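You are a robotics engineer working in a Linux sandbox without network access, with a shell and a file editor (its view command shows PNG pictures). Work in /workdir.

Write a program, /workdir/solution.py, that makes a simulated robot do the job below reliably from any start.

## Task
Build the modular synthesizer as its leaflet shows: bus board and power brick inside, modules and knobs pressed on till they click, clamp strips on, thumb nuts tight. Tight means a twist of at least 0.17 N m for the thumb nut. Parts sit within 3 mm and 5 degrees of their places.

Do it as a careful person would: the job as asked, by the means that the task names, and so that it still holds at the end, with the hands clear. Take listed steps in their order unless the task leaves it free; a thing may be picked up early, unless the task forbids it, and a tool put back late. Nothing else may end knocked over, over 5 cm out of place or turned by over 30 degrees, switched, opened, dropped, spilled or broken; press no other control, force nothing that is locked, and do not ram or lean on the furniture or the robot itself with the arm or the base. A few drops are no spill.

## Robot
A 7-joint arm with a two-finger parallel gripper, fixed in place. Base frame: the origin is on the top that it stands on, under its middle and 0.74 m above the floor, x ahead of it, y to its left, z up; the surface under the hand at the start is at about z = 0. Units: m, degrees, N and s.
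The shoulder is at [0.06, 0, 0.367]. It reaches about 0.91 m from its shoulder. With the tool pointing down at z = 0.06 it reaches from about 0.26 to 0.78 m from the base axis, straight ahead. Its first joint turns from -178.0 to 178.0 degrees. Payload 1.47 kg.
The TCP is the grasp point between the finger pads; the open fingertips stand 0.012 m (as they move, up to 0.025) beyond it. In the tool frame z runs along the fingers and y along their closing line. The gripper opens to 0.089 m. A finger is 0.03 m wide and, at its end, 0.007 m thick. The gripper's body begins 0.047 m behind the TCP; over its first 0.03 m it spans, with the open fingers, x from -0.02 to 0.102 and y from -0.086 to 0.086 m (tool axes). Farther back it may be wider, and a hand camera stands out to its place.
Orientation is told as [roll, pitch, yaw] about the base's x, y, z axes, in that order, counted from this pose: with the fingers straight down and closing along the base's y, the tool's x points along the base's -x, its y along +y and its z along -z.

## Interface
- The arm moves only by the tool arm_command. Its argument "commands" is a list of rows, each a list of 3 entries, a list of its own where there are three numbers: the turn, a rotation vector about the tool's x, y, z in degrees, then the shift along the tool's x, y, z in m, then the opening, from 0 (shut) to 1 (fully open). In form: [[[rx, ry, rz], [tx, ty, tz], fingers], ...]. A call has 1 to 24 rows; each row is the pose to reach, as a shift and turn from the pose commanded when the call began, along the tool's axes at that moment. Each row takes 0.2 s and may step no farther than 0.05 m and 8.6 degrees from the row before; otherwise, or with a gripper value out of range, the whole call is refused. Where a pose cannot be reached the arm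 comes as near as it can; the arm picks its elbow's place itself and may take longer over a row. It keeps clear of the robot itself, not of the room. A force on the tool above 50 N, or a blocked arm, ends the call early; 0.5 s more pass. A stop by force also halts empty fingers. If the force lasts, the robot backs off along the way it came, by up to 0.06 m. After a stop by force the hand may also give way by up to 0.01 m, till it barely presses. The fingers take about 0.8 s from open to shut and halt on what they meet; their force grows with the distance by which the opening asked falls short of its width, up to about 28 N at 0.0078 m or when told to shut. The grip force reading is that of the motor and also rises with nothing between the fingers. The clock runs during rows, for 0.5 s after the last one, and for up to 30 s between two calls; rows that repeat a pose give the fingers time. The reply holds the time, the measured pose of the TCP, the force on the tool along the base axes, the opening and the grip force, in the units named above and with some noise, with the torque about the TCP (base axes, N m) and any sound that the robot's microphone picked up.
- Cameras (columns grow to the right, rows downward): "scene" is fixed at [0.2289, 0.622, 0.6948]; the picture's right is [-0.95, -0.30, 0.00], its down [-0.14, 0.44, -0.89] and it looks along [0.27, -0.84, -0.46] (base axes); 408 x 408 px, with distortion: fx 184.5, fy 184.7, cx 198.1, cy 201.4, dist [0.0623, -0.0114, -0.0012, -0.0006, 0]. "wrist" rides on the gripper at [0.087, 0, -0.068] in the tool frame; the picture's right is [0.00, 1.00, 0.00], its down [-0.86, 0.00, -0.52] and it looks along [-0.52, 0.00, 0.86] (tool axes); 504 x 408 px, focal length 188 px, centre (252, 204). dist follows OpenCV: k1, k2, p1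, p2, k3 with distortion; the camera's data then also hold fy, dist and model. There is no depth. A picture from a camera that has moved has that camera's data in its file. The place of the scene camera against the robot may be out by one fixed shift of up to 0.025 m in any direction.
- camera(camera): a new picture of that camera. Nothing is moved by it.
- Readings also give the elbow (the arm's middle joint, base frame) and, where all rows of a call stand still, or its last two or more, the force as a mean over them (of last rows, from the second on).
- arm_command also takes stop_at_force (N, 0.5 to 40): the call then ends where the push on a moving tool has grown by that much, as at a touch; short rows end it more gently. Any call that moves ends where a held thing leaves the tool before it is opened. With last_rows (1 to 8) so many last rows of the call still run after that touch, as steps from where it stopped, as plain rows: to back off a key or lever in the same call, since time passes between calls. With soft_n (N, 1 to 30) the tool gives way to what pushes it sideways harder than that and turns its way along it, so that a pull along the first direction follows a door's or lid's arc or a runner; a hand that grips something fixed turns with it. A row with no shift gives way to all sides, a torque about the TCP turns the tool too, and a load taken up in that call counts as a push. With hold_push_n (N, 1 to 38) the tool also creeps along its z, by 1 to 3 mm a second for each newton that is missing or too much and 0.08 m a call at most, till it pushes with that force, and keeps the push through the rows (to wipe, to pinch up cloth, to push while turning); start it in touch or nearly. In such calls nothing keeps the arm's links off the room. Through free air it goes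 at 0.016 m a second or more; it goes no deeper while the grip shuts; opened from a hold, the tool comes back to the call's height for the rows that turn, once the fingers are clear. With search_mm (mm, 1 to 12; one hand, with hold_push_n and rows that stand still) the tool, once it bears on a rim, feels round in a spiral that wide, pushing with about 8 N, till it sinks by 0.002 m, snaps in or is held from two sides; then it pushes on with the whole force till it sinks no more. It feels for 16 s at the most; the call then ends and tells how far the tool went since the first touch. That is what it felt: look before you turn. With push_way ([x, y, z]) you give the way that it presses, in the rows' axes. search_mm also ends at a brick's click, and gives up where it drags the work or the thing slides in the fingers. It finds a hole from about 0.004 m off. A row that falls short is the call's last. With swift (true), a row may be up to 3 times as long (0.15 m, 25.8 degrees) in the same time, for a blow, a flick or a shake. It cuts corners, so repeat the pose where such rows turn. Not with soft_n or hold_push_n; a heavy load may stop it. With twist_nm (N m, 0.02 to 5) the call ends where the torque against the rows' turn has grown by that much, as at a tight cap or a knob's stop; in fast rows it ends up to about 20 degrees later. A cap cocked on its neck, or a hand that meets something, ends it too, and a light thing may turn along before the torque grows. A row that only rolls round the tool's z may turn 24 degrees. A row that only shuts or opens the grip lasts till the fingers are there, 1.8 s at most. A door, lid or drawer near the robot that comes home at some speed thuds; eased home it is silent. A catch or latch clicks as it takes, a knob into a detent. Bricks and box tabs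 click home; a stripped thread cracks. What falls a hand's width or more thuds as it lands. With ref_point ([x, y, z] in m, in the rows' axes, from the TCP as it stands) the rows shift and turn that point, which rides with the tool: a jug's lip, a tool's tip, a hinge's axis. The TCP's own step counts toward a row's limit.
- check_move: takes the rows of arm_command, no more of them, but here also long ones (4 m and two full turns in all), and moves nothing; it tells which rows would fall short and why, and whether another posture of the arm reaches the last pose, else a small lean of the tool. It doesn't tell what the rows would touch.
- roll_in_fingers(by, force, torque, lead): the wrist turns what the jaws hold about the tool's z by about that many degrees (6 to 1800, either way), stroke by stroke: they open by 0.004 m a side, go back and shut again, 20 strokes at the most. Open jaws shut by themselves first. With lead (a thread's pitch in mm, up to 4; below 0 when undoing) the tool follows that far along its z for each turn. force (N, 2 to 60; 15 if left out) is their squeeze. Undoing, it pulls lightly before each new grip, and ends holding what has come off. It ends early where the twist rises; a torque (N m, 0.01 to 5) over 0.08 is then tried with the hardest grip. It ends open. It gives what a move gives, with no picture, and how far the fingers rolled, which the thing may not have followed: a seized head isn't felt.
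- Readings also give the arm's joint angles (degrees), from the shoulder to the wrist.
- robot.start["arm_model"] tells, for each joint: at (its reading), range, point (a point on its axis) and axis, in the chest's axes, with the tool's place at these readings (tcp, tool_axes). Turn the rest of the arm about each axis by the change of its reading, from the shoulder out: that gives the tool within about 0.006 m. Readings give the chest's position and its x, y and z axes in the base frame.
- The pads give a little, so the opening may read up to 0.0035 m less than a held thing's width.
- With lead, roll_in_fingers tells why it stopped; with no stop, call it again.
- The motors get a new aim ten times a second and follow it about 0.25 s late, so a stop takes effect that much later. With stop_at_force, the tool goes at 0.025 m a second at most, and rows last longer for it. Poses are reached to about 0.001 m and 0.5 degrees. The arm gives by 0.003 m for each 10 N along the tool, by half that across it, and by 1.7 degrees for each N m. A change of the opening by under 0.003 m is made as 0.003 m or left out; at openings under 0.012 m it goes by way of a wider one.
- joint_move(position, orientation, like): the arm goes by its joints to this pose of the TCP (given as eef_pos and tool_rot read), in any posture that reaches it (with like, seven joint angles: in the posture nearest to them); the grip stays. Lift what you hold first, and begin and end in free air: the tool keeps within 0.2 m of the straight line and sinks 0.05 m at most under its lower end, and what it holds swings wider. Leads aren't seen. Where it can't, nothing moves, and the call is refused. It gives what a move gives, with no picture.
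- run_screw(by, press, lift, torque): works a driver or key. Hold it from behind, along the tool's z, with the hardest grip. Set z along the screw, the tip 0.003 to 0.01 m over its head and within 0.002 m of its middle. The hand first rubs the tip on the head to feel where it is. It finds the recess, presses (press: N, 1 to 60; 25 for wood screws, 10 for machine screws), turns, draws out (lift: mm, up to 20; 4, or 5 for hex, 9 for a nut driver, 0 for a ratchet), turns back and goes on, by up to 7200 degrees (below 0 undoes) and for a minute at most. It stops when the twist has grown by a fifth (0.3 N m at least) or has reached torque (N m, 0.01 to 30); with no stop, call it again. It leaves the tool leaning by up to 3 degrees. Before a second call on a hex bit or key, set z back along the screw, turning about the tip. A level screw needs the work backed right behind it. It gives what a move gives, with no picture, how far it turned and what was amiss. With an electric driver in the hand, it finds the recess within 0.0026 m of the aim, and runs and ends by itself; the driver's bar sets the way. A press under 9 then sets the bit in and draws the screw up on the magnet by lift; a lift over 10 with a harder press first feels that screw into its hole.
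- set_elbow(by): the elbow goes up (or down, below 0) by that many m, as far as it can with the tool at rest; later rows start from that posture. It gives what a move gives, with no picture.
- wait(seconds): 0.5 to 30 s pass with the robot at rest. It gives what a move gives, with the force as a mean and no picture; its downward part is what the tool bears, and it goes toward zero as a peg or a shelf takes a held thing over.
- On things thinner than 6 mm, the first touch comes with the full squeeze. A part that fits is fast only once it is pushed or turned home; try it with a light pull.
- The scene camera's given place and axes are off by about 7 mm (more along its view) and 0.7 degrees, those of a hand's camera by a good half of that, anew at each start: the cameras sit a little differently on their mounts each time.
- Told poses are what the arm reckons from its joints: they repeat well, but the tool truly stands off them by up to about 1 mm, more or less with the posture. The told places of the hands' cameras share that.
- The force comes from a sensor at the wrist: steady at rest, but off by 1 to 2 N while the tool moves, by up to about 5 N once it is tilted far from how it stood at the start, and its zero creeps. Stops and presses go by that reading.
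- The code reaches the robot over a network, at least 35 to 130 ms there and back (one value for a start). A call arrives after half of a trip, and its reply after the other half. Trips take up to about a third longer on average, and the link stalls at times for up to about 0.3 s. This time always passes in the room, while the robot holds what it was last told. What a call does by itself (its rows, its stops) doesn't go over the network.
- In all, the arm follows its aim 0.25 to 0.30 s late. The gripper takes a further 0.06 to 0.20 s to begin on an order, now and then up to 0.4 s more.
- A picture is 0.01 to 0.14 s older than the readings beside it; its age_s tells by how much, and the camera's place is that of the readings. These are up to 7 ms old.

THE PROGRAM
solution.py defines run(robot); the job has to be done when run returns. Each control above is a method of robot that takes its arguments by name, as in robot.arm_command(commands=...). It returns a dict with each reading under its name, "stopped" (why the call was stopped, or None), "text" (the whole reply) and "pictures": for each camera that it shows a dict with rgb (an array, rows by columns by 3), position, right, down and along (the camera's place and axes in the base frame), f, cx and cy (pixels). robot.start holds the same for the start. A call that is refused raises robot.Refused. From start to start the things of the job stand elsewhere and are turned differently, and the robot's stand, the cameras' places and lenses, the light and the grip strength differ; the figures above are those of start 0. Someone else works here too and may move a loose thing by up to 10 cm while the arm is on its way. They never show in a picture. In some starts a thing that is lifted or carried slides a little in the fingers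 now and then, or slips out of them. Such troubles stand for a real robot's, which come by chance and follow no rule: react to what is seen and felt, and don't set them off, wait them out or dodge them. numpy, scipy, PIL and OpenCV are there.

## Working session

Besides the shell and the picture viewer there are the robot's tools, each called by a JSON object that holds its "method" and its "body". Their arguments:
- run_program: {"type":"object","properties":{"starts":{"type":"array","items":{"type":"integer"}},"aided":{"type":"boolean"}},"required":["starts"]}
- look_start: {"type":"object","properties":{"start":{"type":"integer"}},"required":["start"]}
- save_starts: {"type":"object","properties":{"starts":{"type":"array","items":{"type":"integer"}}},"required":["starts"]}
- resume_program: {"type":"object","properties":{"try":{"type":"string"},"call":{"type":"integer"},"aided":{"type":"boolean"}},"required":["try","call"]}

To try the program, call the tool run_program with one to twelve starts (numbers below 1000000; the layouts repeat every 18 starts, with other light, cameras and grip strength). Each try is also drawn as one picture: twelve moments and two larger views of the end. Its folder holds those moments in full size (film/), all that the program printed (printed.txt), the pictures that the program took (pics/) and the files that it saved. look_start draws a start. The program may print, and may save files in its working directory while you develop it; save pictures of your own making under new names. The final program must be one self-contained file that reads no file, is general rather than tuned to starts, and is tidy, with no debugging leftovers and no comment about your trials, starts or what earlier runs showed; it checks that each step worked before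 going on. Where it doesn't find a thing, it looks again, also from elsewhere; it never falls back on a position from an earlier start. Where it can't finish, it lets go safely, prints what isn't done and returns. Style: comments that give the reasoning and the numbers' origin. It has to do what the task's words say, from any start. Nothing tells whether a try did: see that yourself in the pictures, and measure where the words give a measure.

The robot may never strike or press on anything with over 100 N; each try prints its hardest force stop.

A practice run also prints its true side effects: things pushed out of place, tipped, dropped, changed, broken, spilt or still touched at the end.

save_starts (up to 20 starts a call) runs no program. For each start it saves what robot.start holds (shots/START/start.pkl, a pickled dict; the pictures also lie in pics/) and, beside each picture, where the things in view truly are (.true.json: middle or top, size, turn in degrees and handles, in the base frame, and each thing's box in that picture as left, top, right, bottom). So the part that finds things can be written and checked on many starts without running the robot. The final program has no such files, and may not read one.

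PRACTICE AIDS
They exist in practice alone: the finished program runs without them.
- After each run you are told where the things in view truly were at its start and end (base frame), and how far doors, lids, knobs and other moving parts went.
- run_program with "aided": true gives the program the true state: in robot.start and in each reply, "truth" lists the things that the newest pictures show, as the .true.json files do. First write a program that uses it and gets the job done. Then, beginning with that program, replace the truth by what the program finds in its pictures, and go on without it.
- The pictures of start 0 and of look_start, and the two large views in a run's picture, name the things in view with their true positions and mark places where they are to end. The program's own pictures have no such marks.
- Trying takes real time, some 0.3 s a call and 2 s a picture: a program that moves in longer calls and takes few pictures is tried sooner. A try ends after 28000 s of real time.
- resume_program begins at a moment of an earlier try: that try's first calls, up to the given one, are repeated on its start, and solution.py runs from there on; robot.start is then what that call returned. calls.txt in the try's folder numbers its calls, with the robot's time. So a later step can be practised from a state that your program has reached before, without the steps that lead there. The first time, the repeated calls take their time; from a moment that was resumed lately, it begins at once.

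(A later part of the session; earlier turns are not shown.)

```bash
cd /workdir; cat dev/src/30_vision.py dev/src/40_parts.py
```

```text
# ----------------------------------------------------------------------------------------------
# Seeing: wire models of the things are matched to the edges in the hand camera's pictures
# ----------------------------------------------------------------------------------------------

# What changes on stepping over an edge into a thing, as weights on relative red, green and blue.
# Weights that sum to zero see a hue and are blind to shadows.
ANY = (0, 0, 0)
BRIGHTER = (0.58, 0.58, 0.58)
DARKER = (-0.58, -0.58, -0.58)
GREENER = (-2.0, 2.4, -0.4)
GOLDEN = (1.05, 0.75, -1.8)
GOLD_ON_BLACK = (1.2, 0.4, -0.4)
BLACK_ON_GREEN = (0.3, -1.4, 0.0)

SEEN = 0.45     # least support of a thing that is there: about half of its edges are plain to see
LIKELY, SURE = 0.6, 0.7      # supports that chance likenesses seldom and hardly ever reach

# Middle and half width of the hue in degrees, then the least and most saturation.
COLOURS = {"red": (0, 16, 0.22, 1), "yellow": (43, 21, 0.42, 1), "blue": (221, 18, 0.33, 1),
           "green": (135, 38, 0.27, 1), "brass": (42, 20, 0.42, 1), "walnut": (15, 24, 0.2, 0.75),
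           "grey": (0, 180, 0, 0.3), "black": (0, 180, 0, 0.45)}


def has_colour(rgb, name):
    hue, width, least, most = COLOURS[name]
    hsv = cv2.cvtColor(rgb.reshape(-1, 1, 3), cv2.COLOR_RGB2HSV).reshape(rgb.shape)
    return (np.abs(wrap(hsv[..., 0] - hue)) <= width) & (hsv[..., 1] >= least) & (hsv[..., 1] <= most)


class Shape:
    """Wire model of a thing, with its origin under its middle.

    Every edge sample is a row of seven vectors: its place, the edge's direction, the way into
    the thing, the colour key, the normals of the two faces that meet there, and a last one whose
    first entry says that the edge shows only where it is part of the outline."""

    def __init__(self, name, top, symmetry):
        self.name = name
        self.top = top              # height of the face that is searched for
        self.symmetry = symmetry    # the turn after which it looks the same; 0 if round
        self.samples = np.zeros((0, 7, 3))
        self.marks = np.zeros((0, 2, 3))        # places of print, and the step from each to plain ground
        self.blocks, self.solids = [], []       # both are in the hand's way, but only blocks hide edges
        self.barrels, self.paints = [], []
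        self.holds = []
        self.levels = (2.0,)        # heights at which it may be lying: table and tray floor are 0 and 4
        self.tilts = []             # for a tumbled part: the turns in which it is searched for
        self.guesses = []           # turns about its middle by which a first sighting may be wrong
        self.part = self            # the upright shape of the same part
        self.lies = [self]          # the shapes of all the ways in which the part may come to lie
        self.righting = None        # for a fallen part: the turn that brings it to the lie before
        self.proof = SEEN           # the support that it takes to believe in it

    @property
    def bulk(self):
        return np.array(self.blocks + self.solids)

    @property
    def height(self):
        return self.bulk[:, 1, 2].max()

    @property
    def radius(self):
        return np.abs(self.bulk[:, :, :2]).max()

    def spins(self):
        """The turns about its axis that leave it looking the same."""
        return [turn(z=angle) for angle in range(0, 360, self.symmetry or 15)]

    def joined(self, parts):
        """This shape with others set on it, each at a place and not turned."""
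        whole = Shape(self.name, self.top, self.symmetry)
        whole.levels = self.levels
        for part, place in [(self, np.zeros(3))] + parts:
            whole.samples = np.concatenate([whole.samples, part.samples + np.eye(7)[:, :1] * place])
            whole.marks = np.concatenate([whole.marks, part.marks + np.eye(2)[:, :1] * place])
            whole.blocks += [block + place for block in part.blocks]
            whole.solids += [solid + place for solid in part.solids]
        whole.paints = self.paints
        return whole

    def laid(self, how, top, symmetry):
        """A shape made of barrels, turned by `how` through right angles and put on the ground."""
        shape = Shape(self.name, top, symmetry)
        how = shift(*-apply(how, self.height / 2 * UP)) @ how
        how = shift(z=-lowest(how, self.bulk)) @ how
        shape.samples = np.concatenate([self.samples[:, :6] @ how[:3, :3].T, self.samples[:, 6:]], 1)
        shape.samples[:, 0] += how[:3, 3]
        shape.samples[:, 3] = self.samples[:, 3]
        shape.solids = [np.sort(apply(how, solid), 0) for solid in self.solids]
        shape.barrels = [(how, *barrel[1:]) for barrel in self.barrels]
        shape.paints = [(colour, apply(how, spots)) for colour, spots in self.paints]
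        return shape

    def may_lie_as(self, fallen, righting=None, proof=LIKELY):
        """A fallen part shows little more than an outline, and so needs better proof."""
        fallen.part, fallen.levels, fallen.righting, fallen.proof = self, self.levels, righting, proof
        self.lies.append(fallen)

    def _add(self, place, along, inward, key, face, other, outline=False):
        rows = np.broadcast_arrays(place, along, inward, key, face, other, (outline, 0, 0))
        self.samples = np.concatenate([self.samples, np.stack(rows, 1)])

    def edge(self, a, b, inward, key=ANY, face=UP, other=UP, outline=False, spacing=4.0):
        a, b = np.array(a, float), np.array(b, float)
        count = np.clip(round(norm(b - a) / spacing), 2, 18)    # or long edges would drown the details
        s = np.linspace(1.5, norm(b - a) - 1.5, count)[:, None]
        self._add(a + s * unit(b - a), unit(b - a), inward, key, face, other, outline)

    def rectangle(self, x, y, z, key=ANY, face=UP, **style):
        (x0, y0, _), (x1, y1, _) = box(x, y, 0)
        corners = np.array([(x0, y0, z), (x1, y0, z), (x1, y1, z), (x0, y1, z)])
        for a, b in zip(corners, np.roll(corners, -1, 0)):
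            inward = np.cross(UP, unit(b - a))
            self.edge(a, b, inward + 0.5 * (UP - face), key, face, -inward, **style)

    def cuboid(self, x, y, z, key, spacing=4.0):
        """A block that shows only by its outline."""
        (x0, y0, z0), (x1, y1, z1) = block = box(x, y, z)
        self.blocks.append(block)
        self.rectangle(x, y, z1, key, outline=True, spacing=spacing)
        self.rectangle(x, y, z0, key, -UP, outline=True, spacing=spacing)
        for px, sx in ((x0, -1), (x1, 1)):
            for py, sy in ((y0, -1), (y1, 1)):
                self.edge((px, py, z0), (px, py, z1), (-sx, -sy, 0), key, (sx, 0, 0), (0, sy, 0), True, spacing)

    def ring(self, x, y, z, radius, key=ANY, face=UP, rim=False, count=12):
        """A circle on a face, or a barrel's rim."""
        angle = np.arange(count) * 2 * np.pi / count
        out = np.stack([np.cos(angle), np.sin(angle), 0 * angle], 1)
        self._add((x, y, z) + radius * out, np.cross(UP, out), -out - rim * face, key, face, out if rim else face, rim)

    def barrel(self, radius, low, high, key):
        """An upright cylinder that shows only by its outline."""
        self.barrels.append((np.eye(4), radius, low, high, key))
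        self.solids.append(box(radius, radius, (low, high)))
        self.ring(0, 0, low, radius, key, -UP, True, round(2 * radius))
        self.ring(0, 0, high, radius, key, UP, True, round(2 * radius))

    def paint(self, colour, xs, ys, z):
        self.paints.append((colour, np.array([(x, y, z) for x in xs for y in ys], float)))

    def mark(self, xs, ys, z, step):
        self.marks = np.concatenate([self.marks, [((x, y, z), step) for x in xs for y in ys]])

    def bare(self, spots, eye):
        """The spots of paint that the eye can judge: not hidden, nor seen so flat that they mirror."""
        return spots[~blocked(eye, spots + 0.5 * UP, self.blocks) & (unit(eye - spots)[:, 2] > 0.45)]

    def seen_from(self, eye):
        """The edge samples that an eye at this place, in the thing's frame, can see."""
        rows = self.samples
        facing = (rows[:, 4:6] * (eye - rows[:, :1])).sum(2) > 0
        rows = rows[np.where(rows[:, 6, 0] > 0, facing[:, 0] != facing[:, 1], facing.any(1))]
        rows = rows[~blocked(eye, rows[:, 0], [b + [[0.4], [-0.4]] for b in self.blocks]), :4]
        for frame, radius, low, high, key in self.barrels:
            x, y, z = apply(inv(frame), eye)
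            if np.hypot(x, y) > 0.3 * abs(z) + radius:      # else its sides are a mere pixel or two long
                for angle in np.arctan2(y, x) + np.array([-1, 1]) * np.arccos(radius / np.hypot(x, y)):
                    out, axis = frame[:3, :3] @ (np.cos(angle), np.sin(angle), 0), frame[:3, 2]
                    rows = np.concatenate([rows, [[frame[:3, 3] + radius * out + s * axis, axis, -out, key]
                                                  for s in np.arange(low + 2, high - 1, 3)]])
        for frame, radius, low, high, _ in self.barrels[:-1]:       # each may hide the ones after it
            rays = apply(inv(frame), rows[:, 0] + np.arange(1, 16)[:, None, None] * unit(eye - rows[:, 0]))
            inside = (norm(rays[..., :2]) < radius - 0.4) & (np.abs(rays[..., 2] * 2 - low - high) < high - low - 0.8)
            rows = rows[~inside.any(0)]
        return rows


class Camera:
    """How the hand camera truly sits against its told pose; found by calibration."""

    def __init__(self):
        self.error = np.eye(4)


class View:
    """One picture of the hand camera, with the tool's pose and opening at that moment."""

    def __init__(self, picture, camera, tool, width):
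        self.image = np.asarray(picture["rgb"], np.float32)
        self.camera = camera
        axes = np.array([picture[name] for name in ("right", "down", "along")]).T
        self.told = pose(Rotation.from_matrix(axes).as_matrix(), np.array(picture["position"]) / MM)
        self.focal = picture["f"]
        self.centre = np.array([picture["cx"], picture["cy"]]) - 0.5    # pixel 0 spans 0 to 1
        self.cover = [(tool, gripper_blocks(width)[:-1])]     # poses and blocks that hide part of the view

    @property
    def pose(self):
        return self.told @ self.camera.error

    def behind(self, cover):
        """The same view with more of it hidden."""
        view = copy(self)
        view.cover = self.cover + cover
        return view

    def project(self, points, T=np.eye(4)):
        q = apply(inv(self.pose) @ T, points)
        return self.centre + self.focal * q[..., :2] / np.maximum(q[..., 2:], 1.0)

    def sample(self, pixels):
        grid = pixels.reshape(len(pixels), -1, 2).astype(np.float32)
        colours = cv2.remap(self.image, grid, None, cv2.INTER_CUBIC, borderMode=cv2.BORDER_REPLICATE)
        return np.clip(colours, 0, 255).reshape(pixels.shape[:-1] + (3,))

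    def shows(self, points, T=np.eye(4)):
        """Which points are inside the picture and not behind the gripper or other cover."""
        pixels = self.project(points, T)
        seen = ((pixels > 3) & (pixels < np.array(self.image.shape[1::-1]) - 4)).all(1)
        for frame, blocks in self.cover:
            eye = apply(inv(frame), self.pose[:3, 3])
            seen[seen] = ~blocked(eye, apply(inv(frame) @ T, points[seen]), blocks)
        return seen

    def edges(self, shape, T, reach):
        """Looks for each visible model edge within `reach` pixels along its normal. Gives the
        model points, their normals in the picture, the pixels found and how clear each edge is."""
        rows = shape.seen_from(apply(inv(T), self.pose[:3, 3]))
        rows = rows[self.shows(rows[:, 0], T)]
        if not len(rows):
            return np.zeros((0, 3)), np.zeros((0, 2)), np.zeros((0, 2)), np.zeros(0)
        points, keys = rows[:, 0], rows[:, 3]
        pixels = self.project(points, T)
        along = unit(self.project(points + rows[:, 1], T) - pixels)
        normal = along[:, ::-1] * (1, -1)
        normal *= np.sign(((self.project(points + rows[:, 2], T) - pixels) * normal).sum(1))[:, None]
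        s = np.arange(-np.ceil(2 * reach) - 3, np.ceil(2 * reach) + 4) / 2
        lines = pixels[:, None] + s[:, None] * normal[:, None]
        profile = sum(self.sample(lines + k * along[:, None]) for k in (-1.2, 0, 1.2)) / 3
        # Dividing by the local colour makes an edge in shadow count as much as one in the light;
        # the 15 grey levels keep the grain of black surfaces from counting.
        slope = (profile[:, 3:] - profile[:, :-3]) / (profile.mean(1, keepdims=True) + 15)
        s = (s[3:] + s[:-3]) / 2
        strength = np.where(keys.any(1)[:, None], (slope * keys[:, None]).sum(2), norm(slope))
        left, mid, right = strength[:, :-2], strength[:, 1:-1], strength[:, 2:]
        peak = np.where((mid >= left) & (mid > right), np.maximum(mid, 0), 0)
        best = (np.sqrt(peak) * np.exp(-(s[1:-1] / reach) ** 2)).argmax(1)
        pick = np.arange(len(best)), best
        bend = np.maximum(2 * mid[pick] - left[pick] - right[pick], 1e-6)
        offset = s[1:-1][best] + 0.25 * np.clip((right[pick] - left[pick]) / bend, -1, 1)
        clear = peak[pick] ** 2 / (peak[pick] ** 2 + 0.1 ** 2)
        return points, normal, pixels + offset[:, None] * normal, clear

    def support(self, shape, T):
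        """From 0 to 1: how well the picture bears out the shape at this pose."""
        points, normal, found, clear = self.edges(shape, T, 2.0)
        eye = apply(inv(T), self.pose[:3, 3])
        if len(points) < 12 or unit(eye)[2] < 0.4 and not (shape.barrels or shape.tilts):
            return 0.0      # a flat thing seen edge on is a mere line
        match = clear * np.exp(-(norm(found - self.project(points, T)) / 1.1) ** 4)
        # Edges of both main directions must match, or any straight rim would pass for a long thing.
        weights = (normal @ np.linalg.eigh(normal.T @ normal)[1]) ** 2 + 0.02
        score = np.sqrt(np.prod(match @ weights / weights.sum(0)))
        for colour, spots in shape.paints:
            spots = shape.bare(spots[self.shows(spots, T)], eye)
            if len(spots):
                score *= min(1.0, has_colour(self.sample(self.project(spots, T)), colour).mean() / 0.6)
        return score

    def ink(self, shape, T):
        """How much the shape's marks stand out from the ground beside them."""
        places, steps = shape.marks[:, 0], shape.marks[:, 1]
        eye = apply(inv(T), self.pose[:3, 3])
        seen = np.ones(len(places), bool)
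        for k in (-1, 0, 1):
            seen &= self.shows(places + k * steps, T) & ~blocked(eye, places + k * steps + 0.5 * UP, shape.bulk)
        if not seen.any():
            return 0.0
        before, on, after = (self.sample(self.project((places + k * steps)[seen], T)) for k in (-1, 0, 1))
        # The lesser of the two differences ignores the border of a shadow.
        return np.mean(np.minimum(norm(on - before), norm(on - after)) / (norm(on) + 25))

    def plan(self, T, half, step):
< truncated lines 277-348 >
...us / step)
    image, seen, grid = view.plan(shift(centre[0], centre[1], level), [(border + middle) * step] * 2, step)
    smooth = cv2.GaussianBlur(image, (0, 0), 0.7)
    scale = seen[..., None] / (cv2.GaussianBlur(image, (0, 0), 2.5) + 15)
    slope = (cv2.Sobel(smooth, -1, 1, 0) + 1j * cv2.Sobel(smooth, -1, 0, 1)) * scale / 4
    # Gradients are complex numbers. Squared, they no longer tell which side is the brighter.
    # For each colour key there are 16 maps: how clear an edge is at each of 16 bearings.
    maps = {}
    for key in set(map(tuple, shape.samples[:, 3])):
        field = slope @ key if any(key) else (slope ** 2).sum(2)
        field = field / (np.abs(field) + (0.12 if any(key) else 0.12 ** 2))
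        maps[key] = [cv2.GaussianBlur(np.maximum((field * bearing).real, 0).astype(np.float32), (0, 0), 0.8)
                     for bearing in np.exp(-2j * np.pi * np.arange(16) / 16)]
    masks = [(has_colour(smooth, colour) & seen).astype(np.float32) for colour, _ in shape.paints]
    grid = grid[border:-border, border:-border]

    def mean_over(layers, places):
        corners = np.round([places.imag / step, places.real / step]).astype(int).clip(-border, border) + border
        total = np.zeros(grid.shape[:2], np.float32)
        for layer, row, column in zip(layers, *corners):
            total += layer[row:row + len(total), column:column + len(total)]
        return total / len(places)

    found = []
    for tilt in shape.tilts or [np.eye(4)]:
        rest = shift(centre[0], centre[1], ground - lowest(tilt, shape.bulk))
        best, best_yaw = np.zeros(grid.shape[:2]), np.zeros(grid.shape[:2])
        for yaw in np.arange(0, 180, np.degrees(2.2 * step / size)) if shape.symmetry else [0]:
            places, normals, keys, paints = pattern(shape, rest @ turn(z=yaw) @ tilt, view.pose[:3, 3], level)
            score = 1.0
            for mask, spots in zip(masks, paints):
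                score = score * (np.minimum(1, mean_over([mask] * len(spots), spots) / 0.6) if len(spots) else 1)
            if np.max(score) > 0.5:
                bearings = np.round(np.angle(normals ** np.where(keys.any(1), 1, 2)) * 8 / np.pi).astype(int) % 16
                score = score * mean_over([maps[tuple(key)][k] for key, k in zip(keys, bearings)], places)
                best_yaw[score > best] = yaw
                best = np.maximum(best, score)
        best[norm(grid) > radius] = 0
        for _ in range(count):
            at = np.unravel_index(best.argmax(), best.shape)
            if best[at] > 0.15:
                found.append((best[at], shift(*grid[at][:2]) @ rest @ turn(z=best_yaw[at]) @ tilt))
            best[norm(grid - grid[at]) < 0.3 * size + 12] = 0
    return [T for _, T in sorted(found, key=lambda item: -item[0])[:count + len(shape.tilts)]]


def support(views, shape, T):
    return min(view.support(shape, T) for view in views)


def settle(views, shape, T, reach=4.0):
    """The pose near T that suits the views best, and its support. A thing is taken to lie flat
    unless a tilted pose does clearly better, as a small tilt is easily read into the grain."""
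    yaw = 15 if shape.symmetry else 0.01
    middle = shift(z=shape.top)

    def best(starts, slack):
        return max((fit(views, shape, start, slack, reach, middle) for start in starts),
                   key=lambda found: support(views, shape, found))

    guesses = [np.eye(4)] + shape.guesses + shape.tilts * (len(views) > 1)
    starts = [levelled(T @ middle) @ guess @ inv(middle) for guess in guesses]
    flat = best([start for start in starts if tilt_of(start) < 1], (10, 10, 5, 0.01, 0.01, yaw))
    T = best([T if tilt_of(T) > 1 else flat] + [start for start in starts if tilt_of(start) > 1], (10, 10, 10, 15, 15, yaw))
    gain = support(views, shape, T) - support(views, shape, flat)
    if gain < 0.05 or shape.barrels and (gain < 0.12 or tilt_of(T) < 15):
        T = flat
    if len(shape.marks):    # it looks alike both ways round but for its marks
        T = max((T, T @ turn(z=180)), key=lambda way: sum(view.ink(shape, way) for view in views))
    return T, support(views, shape, T)


def overlap(shape_a, A, shape_b, B):
    """Whether two things would fill the same space if they stood at the same height."""
    return clearance(grounded(A), shape_a.bulk, grounded(B), shape_b.bulk) < -1.5


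def detect(view, shape, centre, radius, count, levels=None):
    """Where the view shows things of this shape round the centre: (pose, support), best first."""
    found = []
    tries = [settle([view], shape, T) for level in levels or shape.levels
             for T in sightings(view, shape, centre, radius, level, count)]
    for T, score in sorted(tries, key=lambda item: -item[1]):
        whole = view.shows(shape.samples[:, 0], T).mean() > 0.75    # a few edges fit almost anywhere
        if score > shape.proof and whole and not any(overlap(shape, T, shape, other) for other, _ in found):
            found.append((T, score))
    return found


# ----------------------------------------------------------------------------------------------
# The kit. Sizes were measured in the hand camera's pictures, heights of seats by touch.
# ----------------------------------------------------------------------------------------------

# A way to take a part: the lowest spot for the middle of the fingertips, the side that the
# camera is on (the jaws close across that), the part's width there, and for a poor hold how many
# degrees of extra lean it is worth to avoid it.
Hold = namedtuple("Hold", "spot heading width poor", defaults=[0])

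PITCH = 40.64                       # 8 units of the Eurorack grid: the width of a module's slot
STUD_X, STUD_Y = 122.0, 58.0
SHAFT_Y = 33.0
REST_HEIGHT = 18.0                  # of the ribs on which the strips and the bus board are laid out


def case_shape():
    """The case; x runs along it, and y from the brick's bay toward the bus board's pins."""
    shape = Shape("case", 50, 360)
    shape.levels = (0.0,)
    shape.blocks.append(box(103, 56, (0, 9)))
    for side in (-1, 1):
        cheek = (side * 102.8, side * 139.6)
        shape.rectangle(cheek, 72.2, 50)
        shape.blocks += [box(cheek, 72.2, (0, 50)), box(103, (side * 56, side * 72.5), (0, 48)),
                         box(103, (side * 65.2, side * 72.5), (0, 50))]
        for y, z, inward, key in ((56, 48, 1, BRIGHTER), (65.2, 50, 1, BRIGHTER), (72.5, 50, -1, ANY)):
            shape.edge((-100, side * y, z), (100, side * y, z), (0, side * inward, 0), key, spacing=6)
        shape.edge((side * 102.4, -52, 9.5), (side * 102.4, 52, 9.5), (-side, 0, 0), spacing=6)
        shape.ring(side * 61, 26, 12, 6.7, GOLDEN)
        shape.solids.append(box(3, 3, (9, 22)) + (side * 61, 26, 0))
        shape.solids += [box(1.5, (51, 56) * np.array(side), (9, 46)) + (k * PITCH / 2, 0, 0) for k in (-3, -1, 1, 3)]
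        for y in (-STUD_Y, STUD_Y):
            shape.ring(side * STUD_X, y, 68, 2.3, count=8)
            shape.solids.append(box(3, 3, (50, 68)) + (side * STUD_X, y, 0))
    shape.rectangle(28.5, (-47.6, -4.6), 14, BRIGHTER)
    shape.rectangle(25.6, (-44.7, -7.5), 14, DARKER)
    shape.solids.append(box(28.5, (-47.6, -4.6), (9, 14)))
    shape.mark((-27, 27), range(-40, -10, 4), 14, (5, 0, 0))
    shape.paint("walnut", (-130, -112, 112, 130), (-40, -20, 0, 20, 40), 50)
    return shape


def tray_shape(x, y):
    shape = Shape("tray", 12, 180)
    shape.levels = (0.0,)
    shape.blocks.append(box(x, y, (0, 4)))
    for side in (-1, 1):    # the corners are rounded, so the rim's edges stop short of them
        for inset, key in ((0, DARKER), (5.5, BRIGHTER)):
            a, b = side * (x - inset), side * (y - inset)
            shape.edge((a, 12 - y, 12), (a, y - 12, 12), (-side, 0, 0), key, spacing=6)
            shape.edge((12 - x, b, 12), (x - 12, b, 12), (0, -side, 0), key, spacing=6)
        shape.solids += [box((side * x, side * (x - 5)), y, (0, 12.5)), box(x, (side * y, side * (y - 5)), (0, 12.5))]
    return shape


def bus_shape():
    shape = Shape("bus board", 2, 180)
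    shape.levels = (REST_HEIGHT, 6.0)      # on its rest, or half off it
    shape.guesses = [turn(x=angle) for angle in (-40, -20, 20, 40)]
    shape.cuboid(92.3, 20, (0, 2), GREENER)
    for x in PITCH * np.arange(-2, 3):
        shape.cuboid((x - 5, x + 5), 11.3, (2, 12.5), BLACK_ON_GREEN)
        shape.rectangle((x - 2.1, x + 2.1), 10, 12.8, GOLD_ON_BLACK)
    for x in (-61, 61):
        shape.ring(x, 0, 2, 3.4, count=8)
    shape.paint("green", (-71, -51, -27, -14, 14, 27, 51, 71), (-12, 0, 12), 2)
    shape.holds = [Hold((x, 0, 4.5), 90, 10) for x in (0, -PITCH, PITCH)]      # by a header
    return shape


def brick_shape():
    shape = Shape("power brick", 18, 180)
    shape.rectangle(24.4, 17.4, 18.2, BRIGHTER, spacing=3)
    for x, side in product(range(-18, 19, 6), (-1, 1)):      # its seven vents
        shape.edge((x + 0.9 * side, -12, 18.2), (x + 0.9 * side, 12, 18.2), (-side, 0, 0), DARKER, spacing=6)
    shape.solids.append(box(25, 18, (0, 18)))
    shape.paint("grey", (-21, 21), (-15, 0, 15), 18.2)
    shape.holds = [Hold((0, 0, 8.5), 90, 50), Hold((0, 0, 8.5), 0, 36)]        # above the bay's fence
    return shape


def module_shape(name, colour, shafts):
    """A module; its name is printed on the side that goes to the case's front, at y below zero."""
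    shape = Shape(f"{name} module", 22, 360)
    shape.rectangle(20, 64.3, 22.2)
    shape.cuboid(4.7, 10.2, (22, 44), DARKER, 3)
    shape.blocks += [box(20, 64.3, (20, 22)), box(16, 54.4, (0, 20))]
    shape.solids += [box(3, (y - 3, y + 3), (22, 37)) for y in shafts]
    # The word at the back is under 13 mm long; the name is 22 mm long with one shaft, 32 with two.
    letters = np.arange(7.5, 10.6 if len(shafts) == 1 else 15.1, 0.75)
    shape.mark(np.r_[-letters, letters], (-17.5, -16.5, -15.5), 22.2, (0, 4.5, 0))
    if len(shafts) == 1:    # four jacks take the second shaft's place
        shape.mark((-12, -9, -6, 6, 9, 12), (-28, -41), 23, (0, 6.5, 0))
    shape.paint(colour, (-14, 14), (-56, -48, 24, 34, 44, 56), 22.2)
    shape.holds = [Hold((0, 0, 27), heading, width) for heading, width in ((90, 10), (-90, 10), (0, 22), (180, 22))]

    # It may lean on something, lie on its side (79 degrees) or on its handle (125), and then shows its body.
    tumbled = Shape(shape.name, 22, 360)
    tumbled.cuboid(20, 64.3, (20, 22.2), ANY)
    tumbled.cuboid(16, 54.4, (0, 20), ANY)
    tumbled.cuboid(4.7, 10.2, (22, 44), DARKER, 3)
    tumbled.solids, tumbled.marks, tumbled.paints = shape.solids, shape.marks, shape.paints
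    tumbled.tilts = [turn(y=side * roll) for roll in (30, 55, 79, 125) for side in (-1, 1)] + [turn(x=20), turn(x=-20)]
    # Where the handle lies against something, only a corner of it can be pinched.
    tumbled.holds = shape.holds + [Hold((x, 0, 27), heading, 22, 2 * abs(x)) for x in (-8, 8, -16, 16) for heading in (0, 180)]
    shape.may_lie_as(tumbled)
    return shape


def strip_shape():
    shape = Shape("clamp strip", 8, 180)
    shape.levels = (REST_HEIGHT, 2.0)
    shape.rectangle(134, 7.9, 8.1)
    for x in (-STUD_X, STUD_X):
        shape.ring(x, 0, 8.1, 3.9, DARKER)
    shape.blocks.append(box(134, 8, (0, 8)))
    shape.paint("grey", range(-110, 111, 20), (0,), 8.1)
    # Half a slot off its middle the fingers pass between two shafts, and the camera sees one hole.
    shape.holds = [Hold((PITCH / 2, 0, 2), 0, 16), Hold((PITCH / 2, 0, 2), 180, 16)]

    on_edge = Shape(shape.name, 16, 180)
    on_edge.cuboid(134, 4, (0, 16), ANY)
    on_edge.rectangle(134, 4, 16.1)
    on_edge.paint("grey", range(-110, 111, 20), (0,), 16.1)
    on_edge.holds = [Hold((0, 0, 5), 0, 8)]
    shape.may_lie_as(on_edge, turn(x=45), SURE)     # from 27 degrees on it falls flat by itself
    return shape


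def add_falls(shape, radius, depth):
    """A round part may lie on its side, with its top toward +x, or on its head. A quarter turn in
    the hand brings it one lie nearer to upright. On its side it is taken at the top's end, so that
    the fingers reach only a few mm below it once it stands."""
    side = shape.laid(turn(y=90), radius, 360)
    side.guesses = [turn(z=angle) for angle in range(45, 360, 45)]
    side.holds = [Hold((6, 0, 2.5), heading, 2 * radius) for heading in (180, 0)]
    shape.may_lie_as(side, turn(y=-80))
    head = shape.laid(turn(y=180), depth, 0)
    head.holds = [Hold((0, 0, 2.5), heading, 2 * radius) for heading in (180, 0)]
    shape.may_lie_as(head, turn(y=-87))


def nut_shape():
    """A knurled head, 9 mm high, on a narrow boss."""
    shape = Shape("thumb nut", 14, 0)
    shape.barrel(12.1, 5.3, 14.2, GOLDEN)
    shape.barrel(7, 0, 5.3, ANY)
    for z, face in ((14.2, UP), (0, -UP)):
        shape.ring(0, 0, z, 3, DARKER, face, count=14)
    shape.paint("brass", (-7, -4, 4, 7), (-6, 6), 10)
    shape.holds = [Hold((0, 0, 3.5), 0, 24)]
    add_falls(shape, 12, 10)
    return shape


def knob_shape():
    shape = Shape("knob", 17, 0)
    shape.barrel(9.9, 0, 16.5, DARKER)
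    shape.ring(0, 0, 17.3, 7.5, BRIGHTER, count=24)
    shape.ring(0, 0, 0, 3.2, ANY, -UP, count=8)
    shape.solids.append(box(7.5, 7.5, (16.5, 17)))
    shape.paint("black", (-3, 3), (-3, 3), 12)
    shape.holds = [Hold((0, 0, 4.5), 0, 20)]
    add_falls(shape, 10, 17)
    return shape


CASE, BUS, BRICK, STRIP, NUT, KNOB = case_shape(), bus_shape(), brick_shape(), strip_shape(), nut_shape(), knob_shape()
TRAYS = (tray_shape(120.5, 148.5), tray_shape(105.5, 93.5))
# The modules from left to right, as the leaflet shows them: name, colour and the shafts' places.
RACK = (("red", "red", (-SHAFT_Y, SHAFT_Y)), ("blue", "blue", (SHAFT_Y,)), ("yellow", "yellow", (-SHAFT_Y, SHAFT_Y)),
        ("green", "green", (SHAFT_Y,)), ("white", "grey", (SHAFT_Y,)))

# A part's place in the case; by how much it stands above that when only set down; how far it slides
# down its pins, fence, ribs, stud or shaft to get there; and what takes it home.
Seat = namedtuple("Seat", "shape place proud guided finish")

# The leaflet's steps. It has the knobs last, and they would leave the fingers no room at the strips.
STEPS = (
    [Seat(BUS, (0, 26, 13), 0, 9, None), Seat(BRICK, (0, -26, 8), 0, 6, None)],
    [Seat(module_shape(*module), ((k - 2) * PITCH, 0, 28), 0.9, 17, "press") for k, module in enumerate(RACK)],
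    [Seat(STRIP, (0, y, 50), 0, 18, None) for y in (STUD_Y, -STUD_Y)],
    [Seat(NUT, (x * STUD_X, y * STUD_Y, 58), 5.3, 4.7, "tighten") for x, y in ((-1, 1), (1, -1), (1, 1), (-1, -1))],
    [Seat(KNOB, ((k - 2) * PITCH, y, 52), 1.0, 12, "press") for k, module in enumerate(RACK) for y in module[2]],
)
SEATS = [seat for step in STEPS for seat in step]

FIXTURES = np.array([box(2000, 2000, (-50, 0)), *STAND])        # the table and the robot
# The leaflets stand behind the mat; the hand keeps out of that part of the bench, told in the case's frame.
LEAFLETS = np.array([box(900, (335, 700), (0, 300))])
```

```bash
cd /workdir; cat dev/src/45_scene.py
```

```text
# ----------------------------------------------------------------------------------------------
# What is where, and the looking that keeps this up to date
# ----------------------------------------------------------------------------------------------

# Where loose things are looked for: places in the case's frame and the distance to look from.
# First beside the case and before it, then all round, then all round from closer by.
NEAR_BY = ((-290, -50, 300), (0, -220, 300), (290, -50, 300))
ALL_ROUND = NEAR_BY + tuple((x, y, 300) for x, y in ((0, 0), (250, 150), (0, 150), (-250, 150), (-250, -220), (250, -220)))
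CLOSE_BY = tuple(product((70, 220, 370, -70, -220, -370), (-200, -20, 160), (200,)))


class Thing:
    """A shape at a pose, with the view that last showed it there and that view's support."""

    def __init__(self, shape, place, view=None, score=1.0):
        self.shape, self.pose, self.view, self.score = shape, place, view, score
        self.lies = [shape]     # the lies that later pictures may show it in

    @property
    def centre(self):
        return apply(self.pose, self.shape.top * UP)

    @property
    def credit(self):
        """Its support, less a little for a fallen lie, which is the rarer case."""
        return self.score - 0.03 * (self.shape is not self.shape.part)


class Scene:
    def __init__(self, arm):
        self.arm = arm
        self.camera = Camera()
        self.mount = None       # the camera in the tool frame
        self.bench = None       # the case's pose as first seen
        self.case = None
        self.built = []         # the seats that are filled
        self.loose = []
        self.upset = set()      # the parts of which one may have fallen over
        self.visits = []        # the places to which the hand has gone for a part
        self.trays = {}
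        self.overviews = []

    def seat_pose(self, seat, proud=0.0):
        return self.case.pose @ shift(*seat.place) @ shift(z=proud)

    def set_built(self, seats):
        self.built = seats
        self.case.shape = CASE.joined([(seat.shape, np.array(seat.place, float)) for seat in seats])

    def room(self, T, blocks, loose=None):
        """The room between blocks at the pose T and everything known, or only some loose things."""
        near = [thing for thing in [self.case, *self.trays.values(), *(self.loose if loose is None else loose)]
                if thing.score > LIKELY and norm((thing.pose - T)[:2, 3]) < 1.5 * thing.shape.radius + 200]
        return min([clearance(T, blocks, np.eye(4), FIXTURES), clearance(T, blocks, self.bench, LEAFLETS)]
                   + [clearance(T, blocks, thing.pose, thing.shape.bulk) for thing in near])

    def floor_under(self, point):
        """The height of the table, a tray's floor or the case at this point."""
        tops = [0.0]
        for thing in [self.case, *self.trays.values()]:
            place = apply(inv(thing.pose), point)[:2]
            tops += [high[2] for low, high in thing.shape.blocks if (low[:2] < place).all() and (place < high[:2]).all()]
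        return max(tops)

    def is_possible(self, shape, T, view, doubt):
        """Whether a loose thing can be at T, if its height is in doubt by so much. It cannot be
        inside something else, nor a small one float, nor can it be in line with its built like."""
        underside = apply(T, np.array(list(product((-0.6, 0, 0.6), (-0.6, 0, 0.6), (0,)))) * shape.bulk.max((0, 1)))
        rise = min(spot[2] - self.floor_under(spot) for spot in underside)
        eye = view.pose[:3, 3]
        sight = unit(apply(T, shape.top * UP) - eye)
        built = [self.seat_pose(seat, seat.shape.top)[:3, 3] for seat in self.built if seat.shape is shape.part]
        return (-doubt < rise < (doubt + 15 if shape.barrels else 80)
                and clearance(T, shape.bulk, self.case.pose, np.array(self.case.shape.blocks)) > -doubt - 2
                and all(norm(np.cross(place - eye, sight)) > 9 for place in built))

    def snap(self):
        arm = self.arm
        view = View(arm.robot.camera(camera="wrist")["pictures"]["wrist"], self.camera, arm.tool, arm.width)
        self.mount = inv(arm.tool) @ view.pose
        return view

    def look(self, target, distance, along=None, unlike=None, aslant=False):
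        """Takes a picture of the target from about this distance, if possible with the direction
        `along` across the picture, which is its wider way, from another side than `unlike`, and
        if `aslant` from 35 degrees or more off the vertical."""
        arm, options = self.arm, []
        bearing = arm.kin.polar(shift(*target))[1]
        for offset, outward, farther in product(range(-165, 166, 15), range(-45, 46, 15), (1, 1.3)):
            T = turn(z=bearing) @ turn(y=-outward) @ hand(offset)
            # 18 degrees above the camera's axis the target is well clear of the fingers.
            sight = (T @ self.mount)[:3, :3] @ unit(np.array([0, -0.33, 1]))
            T[:3, 3] = target - farther * distance * sight - (T @ self.mount)[:3, 3]
            cost = (abs(outward) / 20 + 8 * (1 + sight[2]) + 5 * farther + abs(offset) / 100
                    + abs(arm.kin.roll(T) - arm.joints[6]) / 200)
            if aslant:
                cost += 30 * max(0, -sight[2] - np.cos(np.radians(35)))
            if along is not None:
                cost += 2 * abs(np.cos(np.radians(bearing + offset - along)))
            if unlike:
                cost += 20 * max(0, 0.35 - norm(sight - unit(target - unlike.pose[:3, 3])))
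            options.append((cost, T))
        for _, T in sorted(options, key=lambda option: option[0]):
            if self.room(T, gripper_blocks(arm.opening)) > 20 and arm.kin.reaches(T):
                arm.travel(T)
                return self.snap()
        raise Trouble("there is no place to look from")

    # -- the case

    def find_case(self):
        """Pans over the bench from 330 mm up, which is above the standing leaflets."""
        for bearing in (-40, -5, -75, 30, 65, -40):
            self.arm.swing(turn(z=bearing) @ shift(400, 0, 330) @ hand(0, 20))
            found = detect(self.snap(), CASE, apply(turn(z=bearing), (450, 0, 0)), 280, 3)
            if found and found[0][1] > LIKELY:
                with suppress(Trouble):
                    self.bench = self.calibrate(grounded(found[0][0]))
                    self.case = Thing(CASE, self.bench)
                    return
                self.arm.travel(self.arm.overhead(self.arm.aim, 300))
        raise Trouble("the case is not to be seen")

    def calibrate(self, case):
        """The camera sits up to 10 mm off its told place. With the wrist turned five ways over
        the case, only the right correction lets all pictures show the case at one place."""
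        arm = self.arm
        bearing = arm.kin.polar(case)[1]
        corners = np.array(list(product((-100, 100), (-70, 70), (50,))))
        views, seen = [], []
        self.camera.error = np.eye(4)
        for out, z, offset, lean in ((0, 170, -110, 0), (-40, 140, -20, 20), (50, 120, 0, 0), (0, 170, 70, 0),
                                     (0, 120, 150, 0)):
            arm.travel(shift(*case[:2, 3], z) @ turn(z=bearing) @ shift(out) @ hand(offset, lean))
            view = self.snap()
            for T in sightings(view, CASE, case[:3, 3], 40, 0, 1):
                T = min((T, T @ turn(z=180)), key=lambda way: gap(way, case)[1])
                T = fit([view], CASE, T, (10, 10, 10, 1, 1, 3), 5)
                views.append(view)
                seen.append(apply(inv(view.pose) @ T, corners))
        if len(views) < 4:
            raise Trouble("the case is not where it was")

        def misses(x):
            told = [apply(inv(view.told @ nudge(x[6:])) @ case @ nudge(x[:6]), corners) for view in views]
            return np.r_[np.ravel(told) - np.ravel(seen), 10 * x[2:5]]      # the case stands on the table

        x = least_squares(misses, np.zeros(12), loss="soft_l1").x
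        self.camera.error = nudge(x[6:])
        case = settle(views, CASE, case @ nudge(x[:6]))[0]
        for reach in (4, 2):
            case = fit(views, CASE, grounded(case), (9, 9, 0.05, 0.05, 0.05, 3), reach, camera=self.camera)
        if support(views, CASE, case) < LIKELY:
            raise Trouble("the pictures of the case do not agree")
        return case

    def track_case(self, view):
        """Measures the case in this view, so that it shares the arm's small errors at this posture.
        If it has been moved it is found again, and False is returned."""
        case = self.case
        T = fit([view], case.shape, grounded(case.pose), (5, 5, 1.5, 0.2, 0.2, 2), 4)
        if view.support(case.shape, T) > 0.5:
            case.pose = T
            return True
        for distance in (300, 380):
            view = self.look(case.centre, distance, yaw_of(case.pose))
            for T, _ in detect(view, case.shape, case.centre, distance - 150, 3)[:1]:
                case.pose = grounded(min((T, T @ turn(z=180)), key=lambda way: gap(way, case.pose)[1]))
                return False
        raise Trouble("the case is not to be seen")

    def sits(self, seat, view, proud=0.0):
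        """Whether the part is seen in its seat, well within the task's 3 mm and 5 degrees: in this
        view, or else from one of two other sides."""
        shape = seat.shape
        for again in range(3):
            if again:
                view = self.look(self.seat_pose(seat, shape.top)[:3, 3], max(150, 1.4 * shape.radius), unlike=view)
            hidden = [(self.seat_pose(seat, proud), shape.bulk)] * (seat not in self.built)
            if self.track_case(view.behind(hidden)):
                place = self.seat_pose(seat, proud)
                T = fit([view], shape, place, (3, 3, 0.7, 0.5, 0.5, 3 if shape.symmetry else 0.01), 3)
                distance, angle = gap(T, place)
                if view.support(shape, T) > SEEN and distance < 2.5 and angle < 3:
                    return True
        return False

    # -- the loose things

    def lose(self, thing):
        """Notes that a thing has left the hand, and that no picture has shown it since."""
        thing.view = None
        if thing not in self.loose:
            self.loose.append(thing)

    def note(self, view, part, centre, radius, over_case):
        """Adds the parts of this kind that the view shows. Of two in one place the likelier stays,
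        and a part that was seen upright and has not been touched since is still upright."""
        lies = part.lies if part in self.upset else [part]
        levels = part.levels + (28.0, 50.0) * int(over_case)
        for shape in lies:
            for T, score in detect(view, shape, centre, radius, 3 if part.symmetry else 9, levels):
                thing = Thing(shape, T, view, score)
                rivals = [other for other in self.loose if overlap(shape, T, other.shape, other.pose)]
                thing.lies = [part] if any(rival.lies == [part] for rival in rivals) else lies
                likelier = all(thing.credit + 0.1 * (rival.shape.part is part and rival.view is not view) > rival.credit
                               for rival in rivals)
                if likelier and shape in thing.lies and self.is_possible(shape, T, view, 12):
                    self.loose = [other for other in self.loose if other not in rivals] + [thing]

    def survey(self, parts, spots):
        """Looks over these spots till there is a sure sighting for every seat of these parts."""
        def missing(part):
            sure = [thing for thing in self.loose if thing.shape.part is part and thing.score > SURE]
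            return sum(seat.shape is part and seat not in self.built for seat in SEATS) > len(sure)

        for x, y, distance in spots:
            wanted = [part for part in parts if missing(part)]
            if not wanted:
                break
            centre = apply(self.bench, (x, y, 10))
            try:
                view = self.look(centre, distance, yaw_of(self.bench) + (90 if abs(x) > 280 else 0))
            except Trouble:
                continue
            self.overviews.append(view)
            for shape in TRAYS:
                for T, score in detect(view, shape, centre, 110, 2)[:1]:
                    if score > max(LIKELY, self.trays[shape].score - 0.1 if shape in self.trays else 0):
                        self.trays[shape] = Thing(shape, grounded(T), view, score)
            for part in wanted:
                self.note(view, part, centre, 0.6 * distance, np.hypot(x, y) < 100)
        # Weak sightings are kept only where nothing better was found.
        self.loose = [thing for thing in self.loose if thing.score > SURE or missing(thing.shape.part)]

    def rested(self, shape, T, view):
        """T brought down on the floor under it, if it is about there, and fitted to this view. The
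        arm's errors of 1 mm make the height from two views doubtful by three times as much."""
        floor = self.floor_under(T[:3, 3])
        if tilt_of(T) > 1 or abs(T[2, 3] - floor) > (8 if shape.barrels and floor < 5 else 2.5):
            return T
        ray = view.pose[:3, 3] - apply(T, shape.top * UP)
        T = shift(*(floor - T[2, 3]) * ray / ray[2]) @ levelled(T)
        return fit([view], shape, T, (3, 3, 0.01, 0.01, 0.01, 2 if shape.symmetry else 0.01), 2)

    def confirm(self, thing, view):
        """Whether this view and the one before show the thing at one place, which then is its pose."""
        if thing.view is None:
            return False
        # One picture tells the direction of a small thing far better than its distance.
        ray = thing.view.pose[:3, 3] - thing.centre
        views, options = [thing.view, view], []
        for shape in thing.lies:
            start = thing.pose if shape is thing.shape else levelled(thing.pose)
            for rise in (0, 8, -8, 16, -16, 26):
                T, score = settle(views, shape, shift(*rise * ray / ray[2]) @ start, 5)
                mean = np.mean([each.support(shape, T) for each in views])
                if score > SEEN and mean > shape.proof and self.is_possible(shape, T, view, 5):
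                    options.append(Thing(shape, T, view, mean))
                    if score > SURE:
                        break
        if options:
            best = max(options, key=lambda option: option.credit)
            thing.shape, thing.view, thing.score = best.shape, view, best.score
            thing.pose = self.rested(best.shape, best.pose, view)
        return bool(options)

    def visited(self, thing):
        return sum(norm((place - thing.centre)[:2]) < 15 for place in self.visits)

    def locate(self, part, near):
        """A loose part of this kind that two pictures have just shown. One that is at the seat
        or was lost comes first, as it may be in the way; then the nearest of the likely."""
        def rank(thing):
            return (self.visited(thing) > 3, norm((thing.centre - near)[:2]) > 20, thing.view is not None,
                    self.visited(thing), norm(thing.centre - near) + 1500 * max(SURE - thing.score, 0))

        searches = [ALL_ROUND, CLOSE_BY]
        for _ in range(16):
            thing = min((thing for thing in self.loose if thing.shape.part is part), key=rank, default=None)
            if searches and (thing is None or thing.view and self.visited(thing) > 2):
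                self.survey([part], searches.pop(0))
                self.upset.add(part)
                continue
            if thing is None:
                break
            self.visits.append(thing.centre)
            if thing.view is None:
                self.upset.add(part)
            along = yaw_of(thing.pose) + 90 * (np.abs(part.bulk[..., 1]).max() == part.radius)
            fresh = thing.view and norm(thing.view.pose[:3, 3] - thing.centre) < 250
            # From straight above, a nut on its head is much like an upright one.
            view = self.look(thing.centre, max(150, 1.4 * part.radius) + 90 * (thing.view is None),
                             along if part.radius > 30 else None, thing.view if fresh else None, len(thing.lies) > 2)
            if self.confirm(thing, view):
                return thing
            self.loose.remove(thing)
            self.note(view, part, thing.centre, 160, norm((self.case.pose - thing.pose)[:2, 3]) < 300)
        raise Trouble(f"no {part.name} is to be found")

    def is_bare(self, T, shape):
        """Whether nothing known lies near a thing at T, and a survey picture shows a plain top there.
        For a black knob that has to be a light one."""
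        margin = np.array([[-25, -25, 1], [25, 25, 0]])
        if self.room(T, np.array([shape.bulk.min((0, 1)), shape.bulk.max((0, 1))])[None] + margin) < 0.5:
            return False
        for view in sorted(reversed(self.overviews), key=lambda view: norm((view.pose - T)[:2, 3]) // 50)[:3]:
            image, seen, _ = view.plan(T, shape.bulk[:, 1, :2].max(0) + 25, 3.0)
            if seen.all():
                fine, coarse = (cv2.GaussianBlur(image, (0, 0), sigma) for sigma in (1, 3))
                plain = (norm(fine - coarse) / (norm(coarse) + 25)).max() < 0.08
                return plain and (shape.part is not KNOB or image.mean() > 90)
        return False
```

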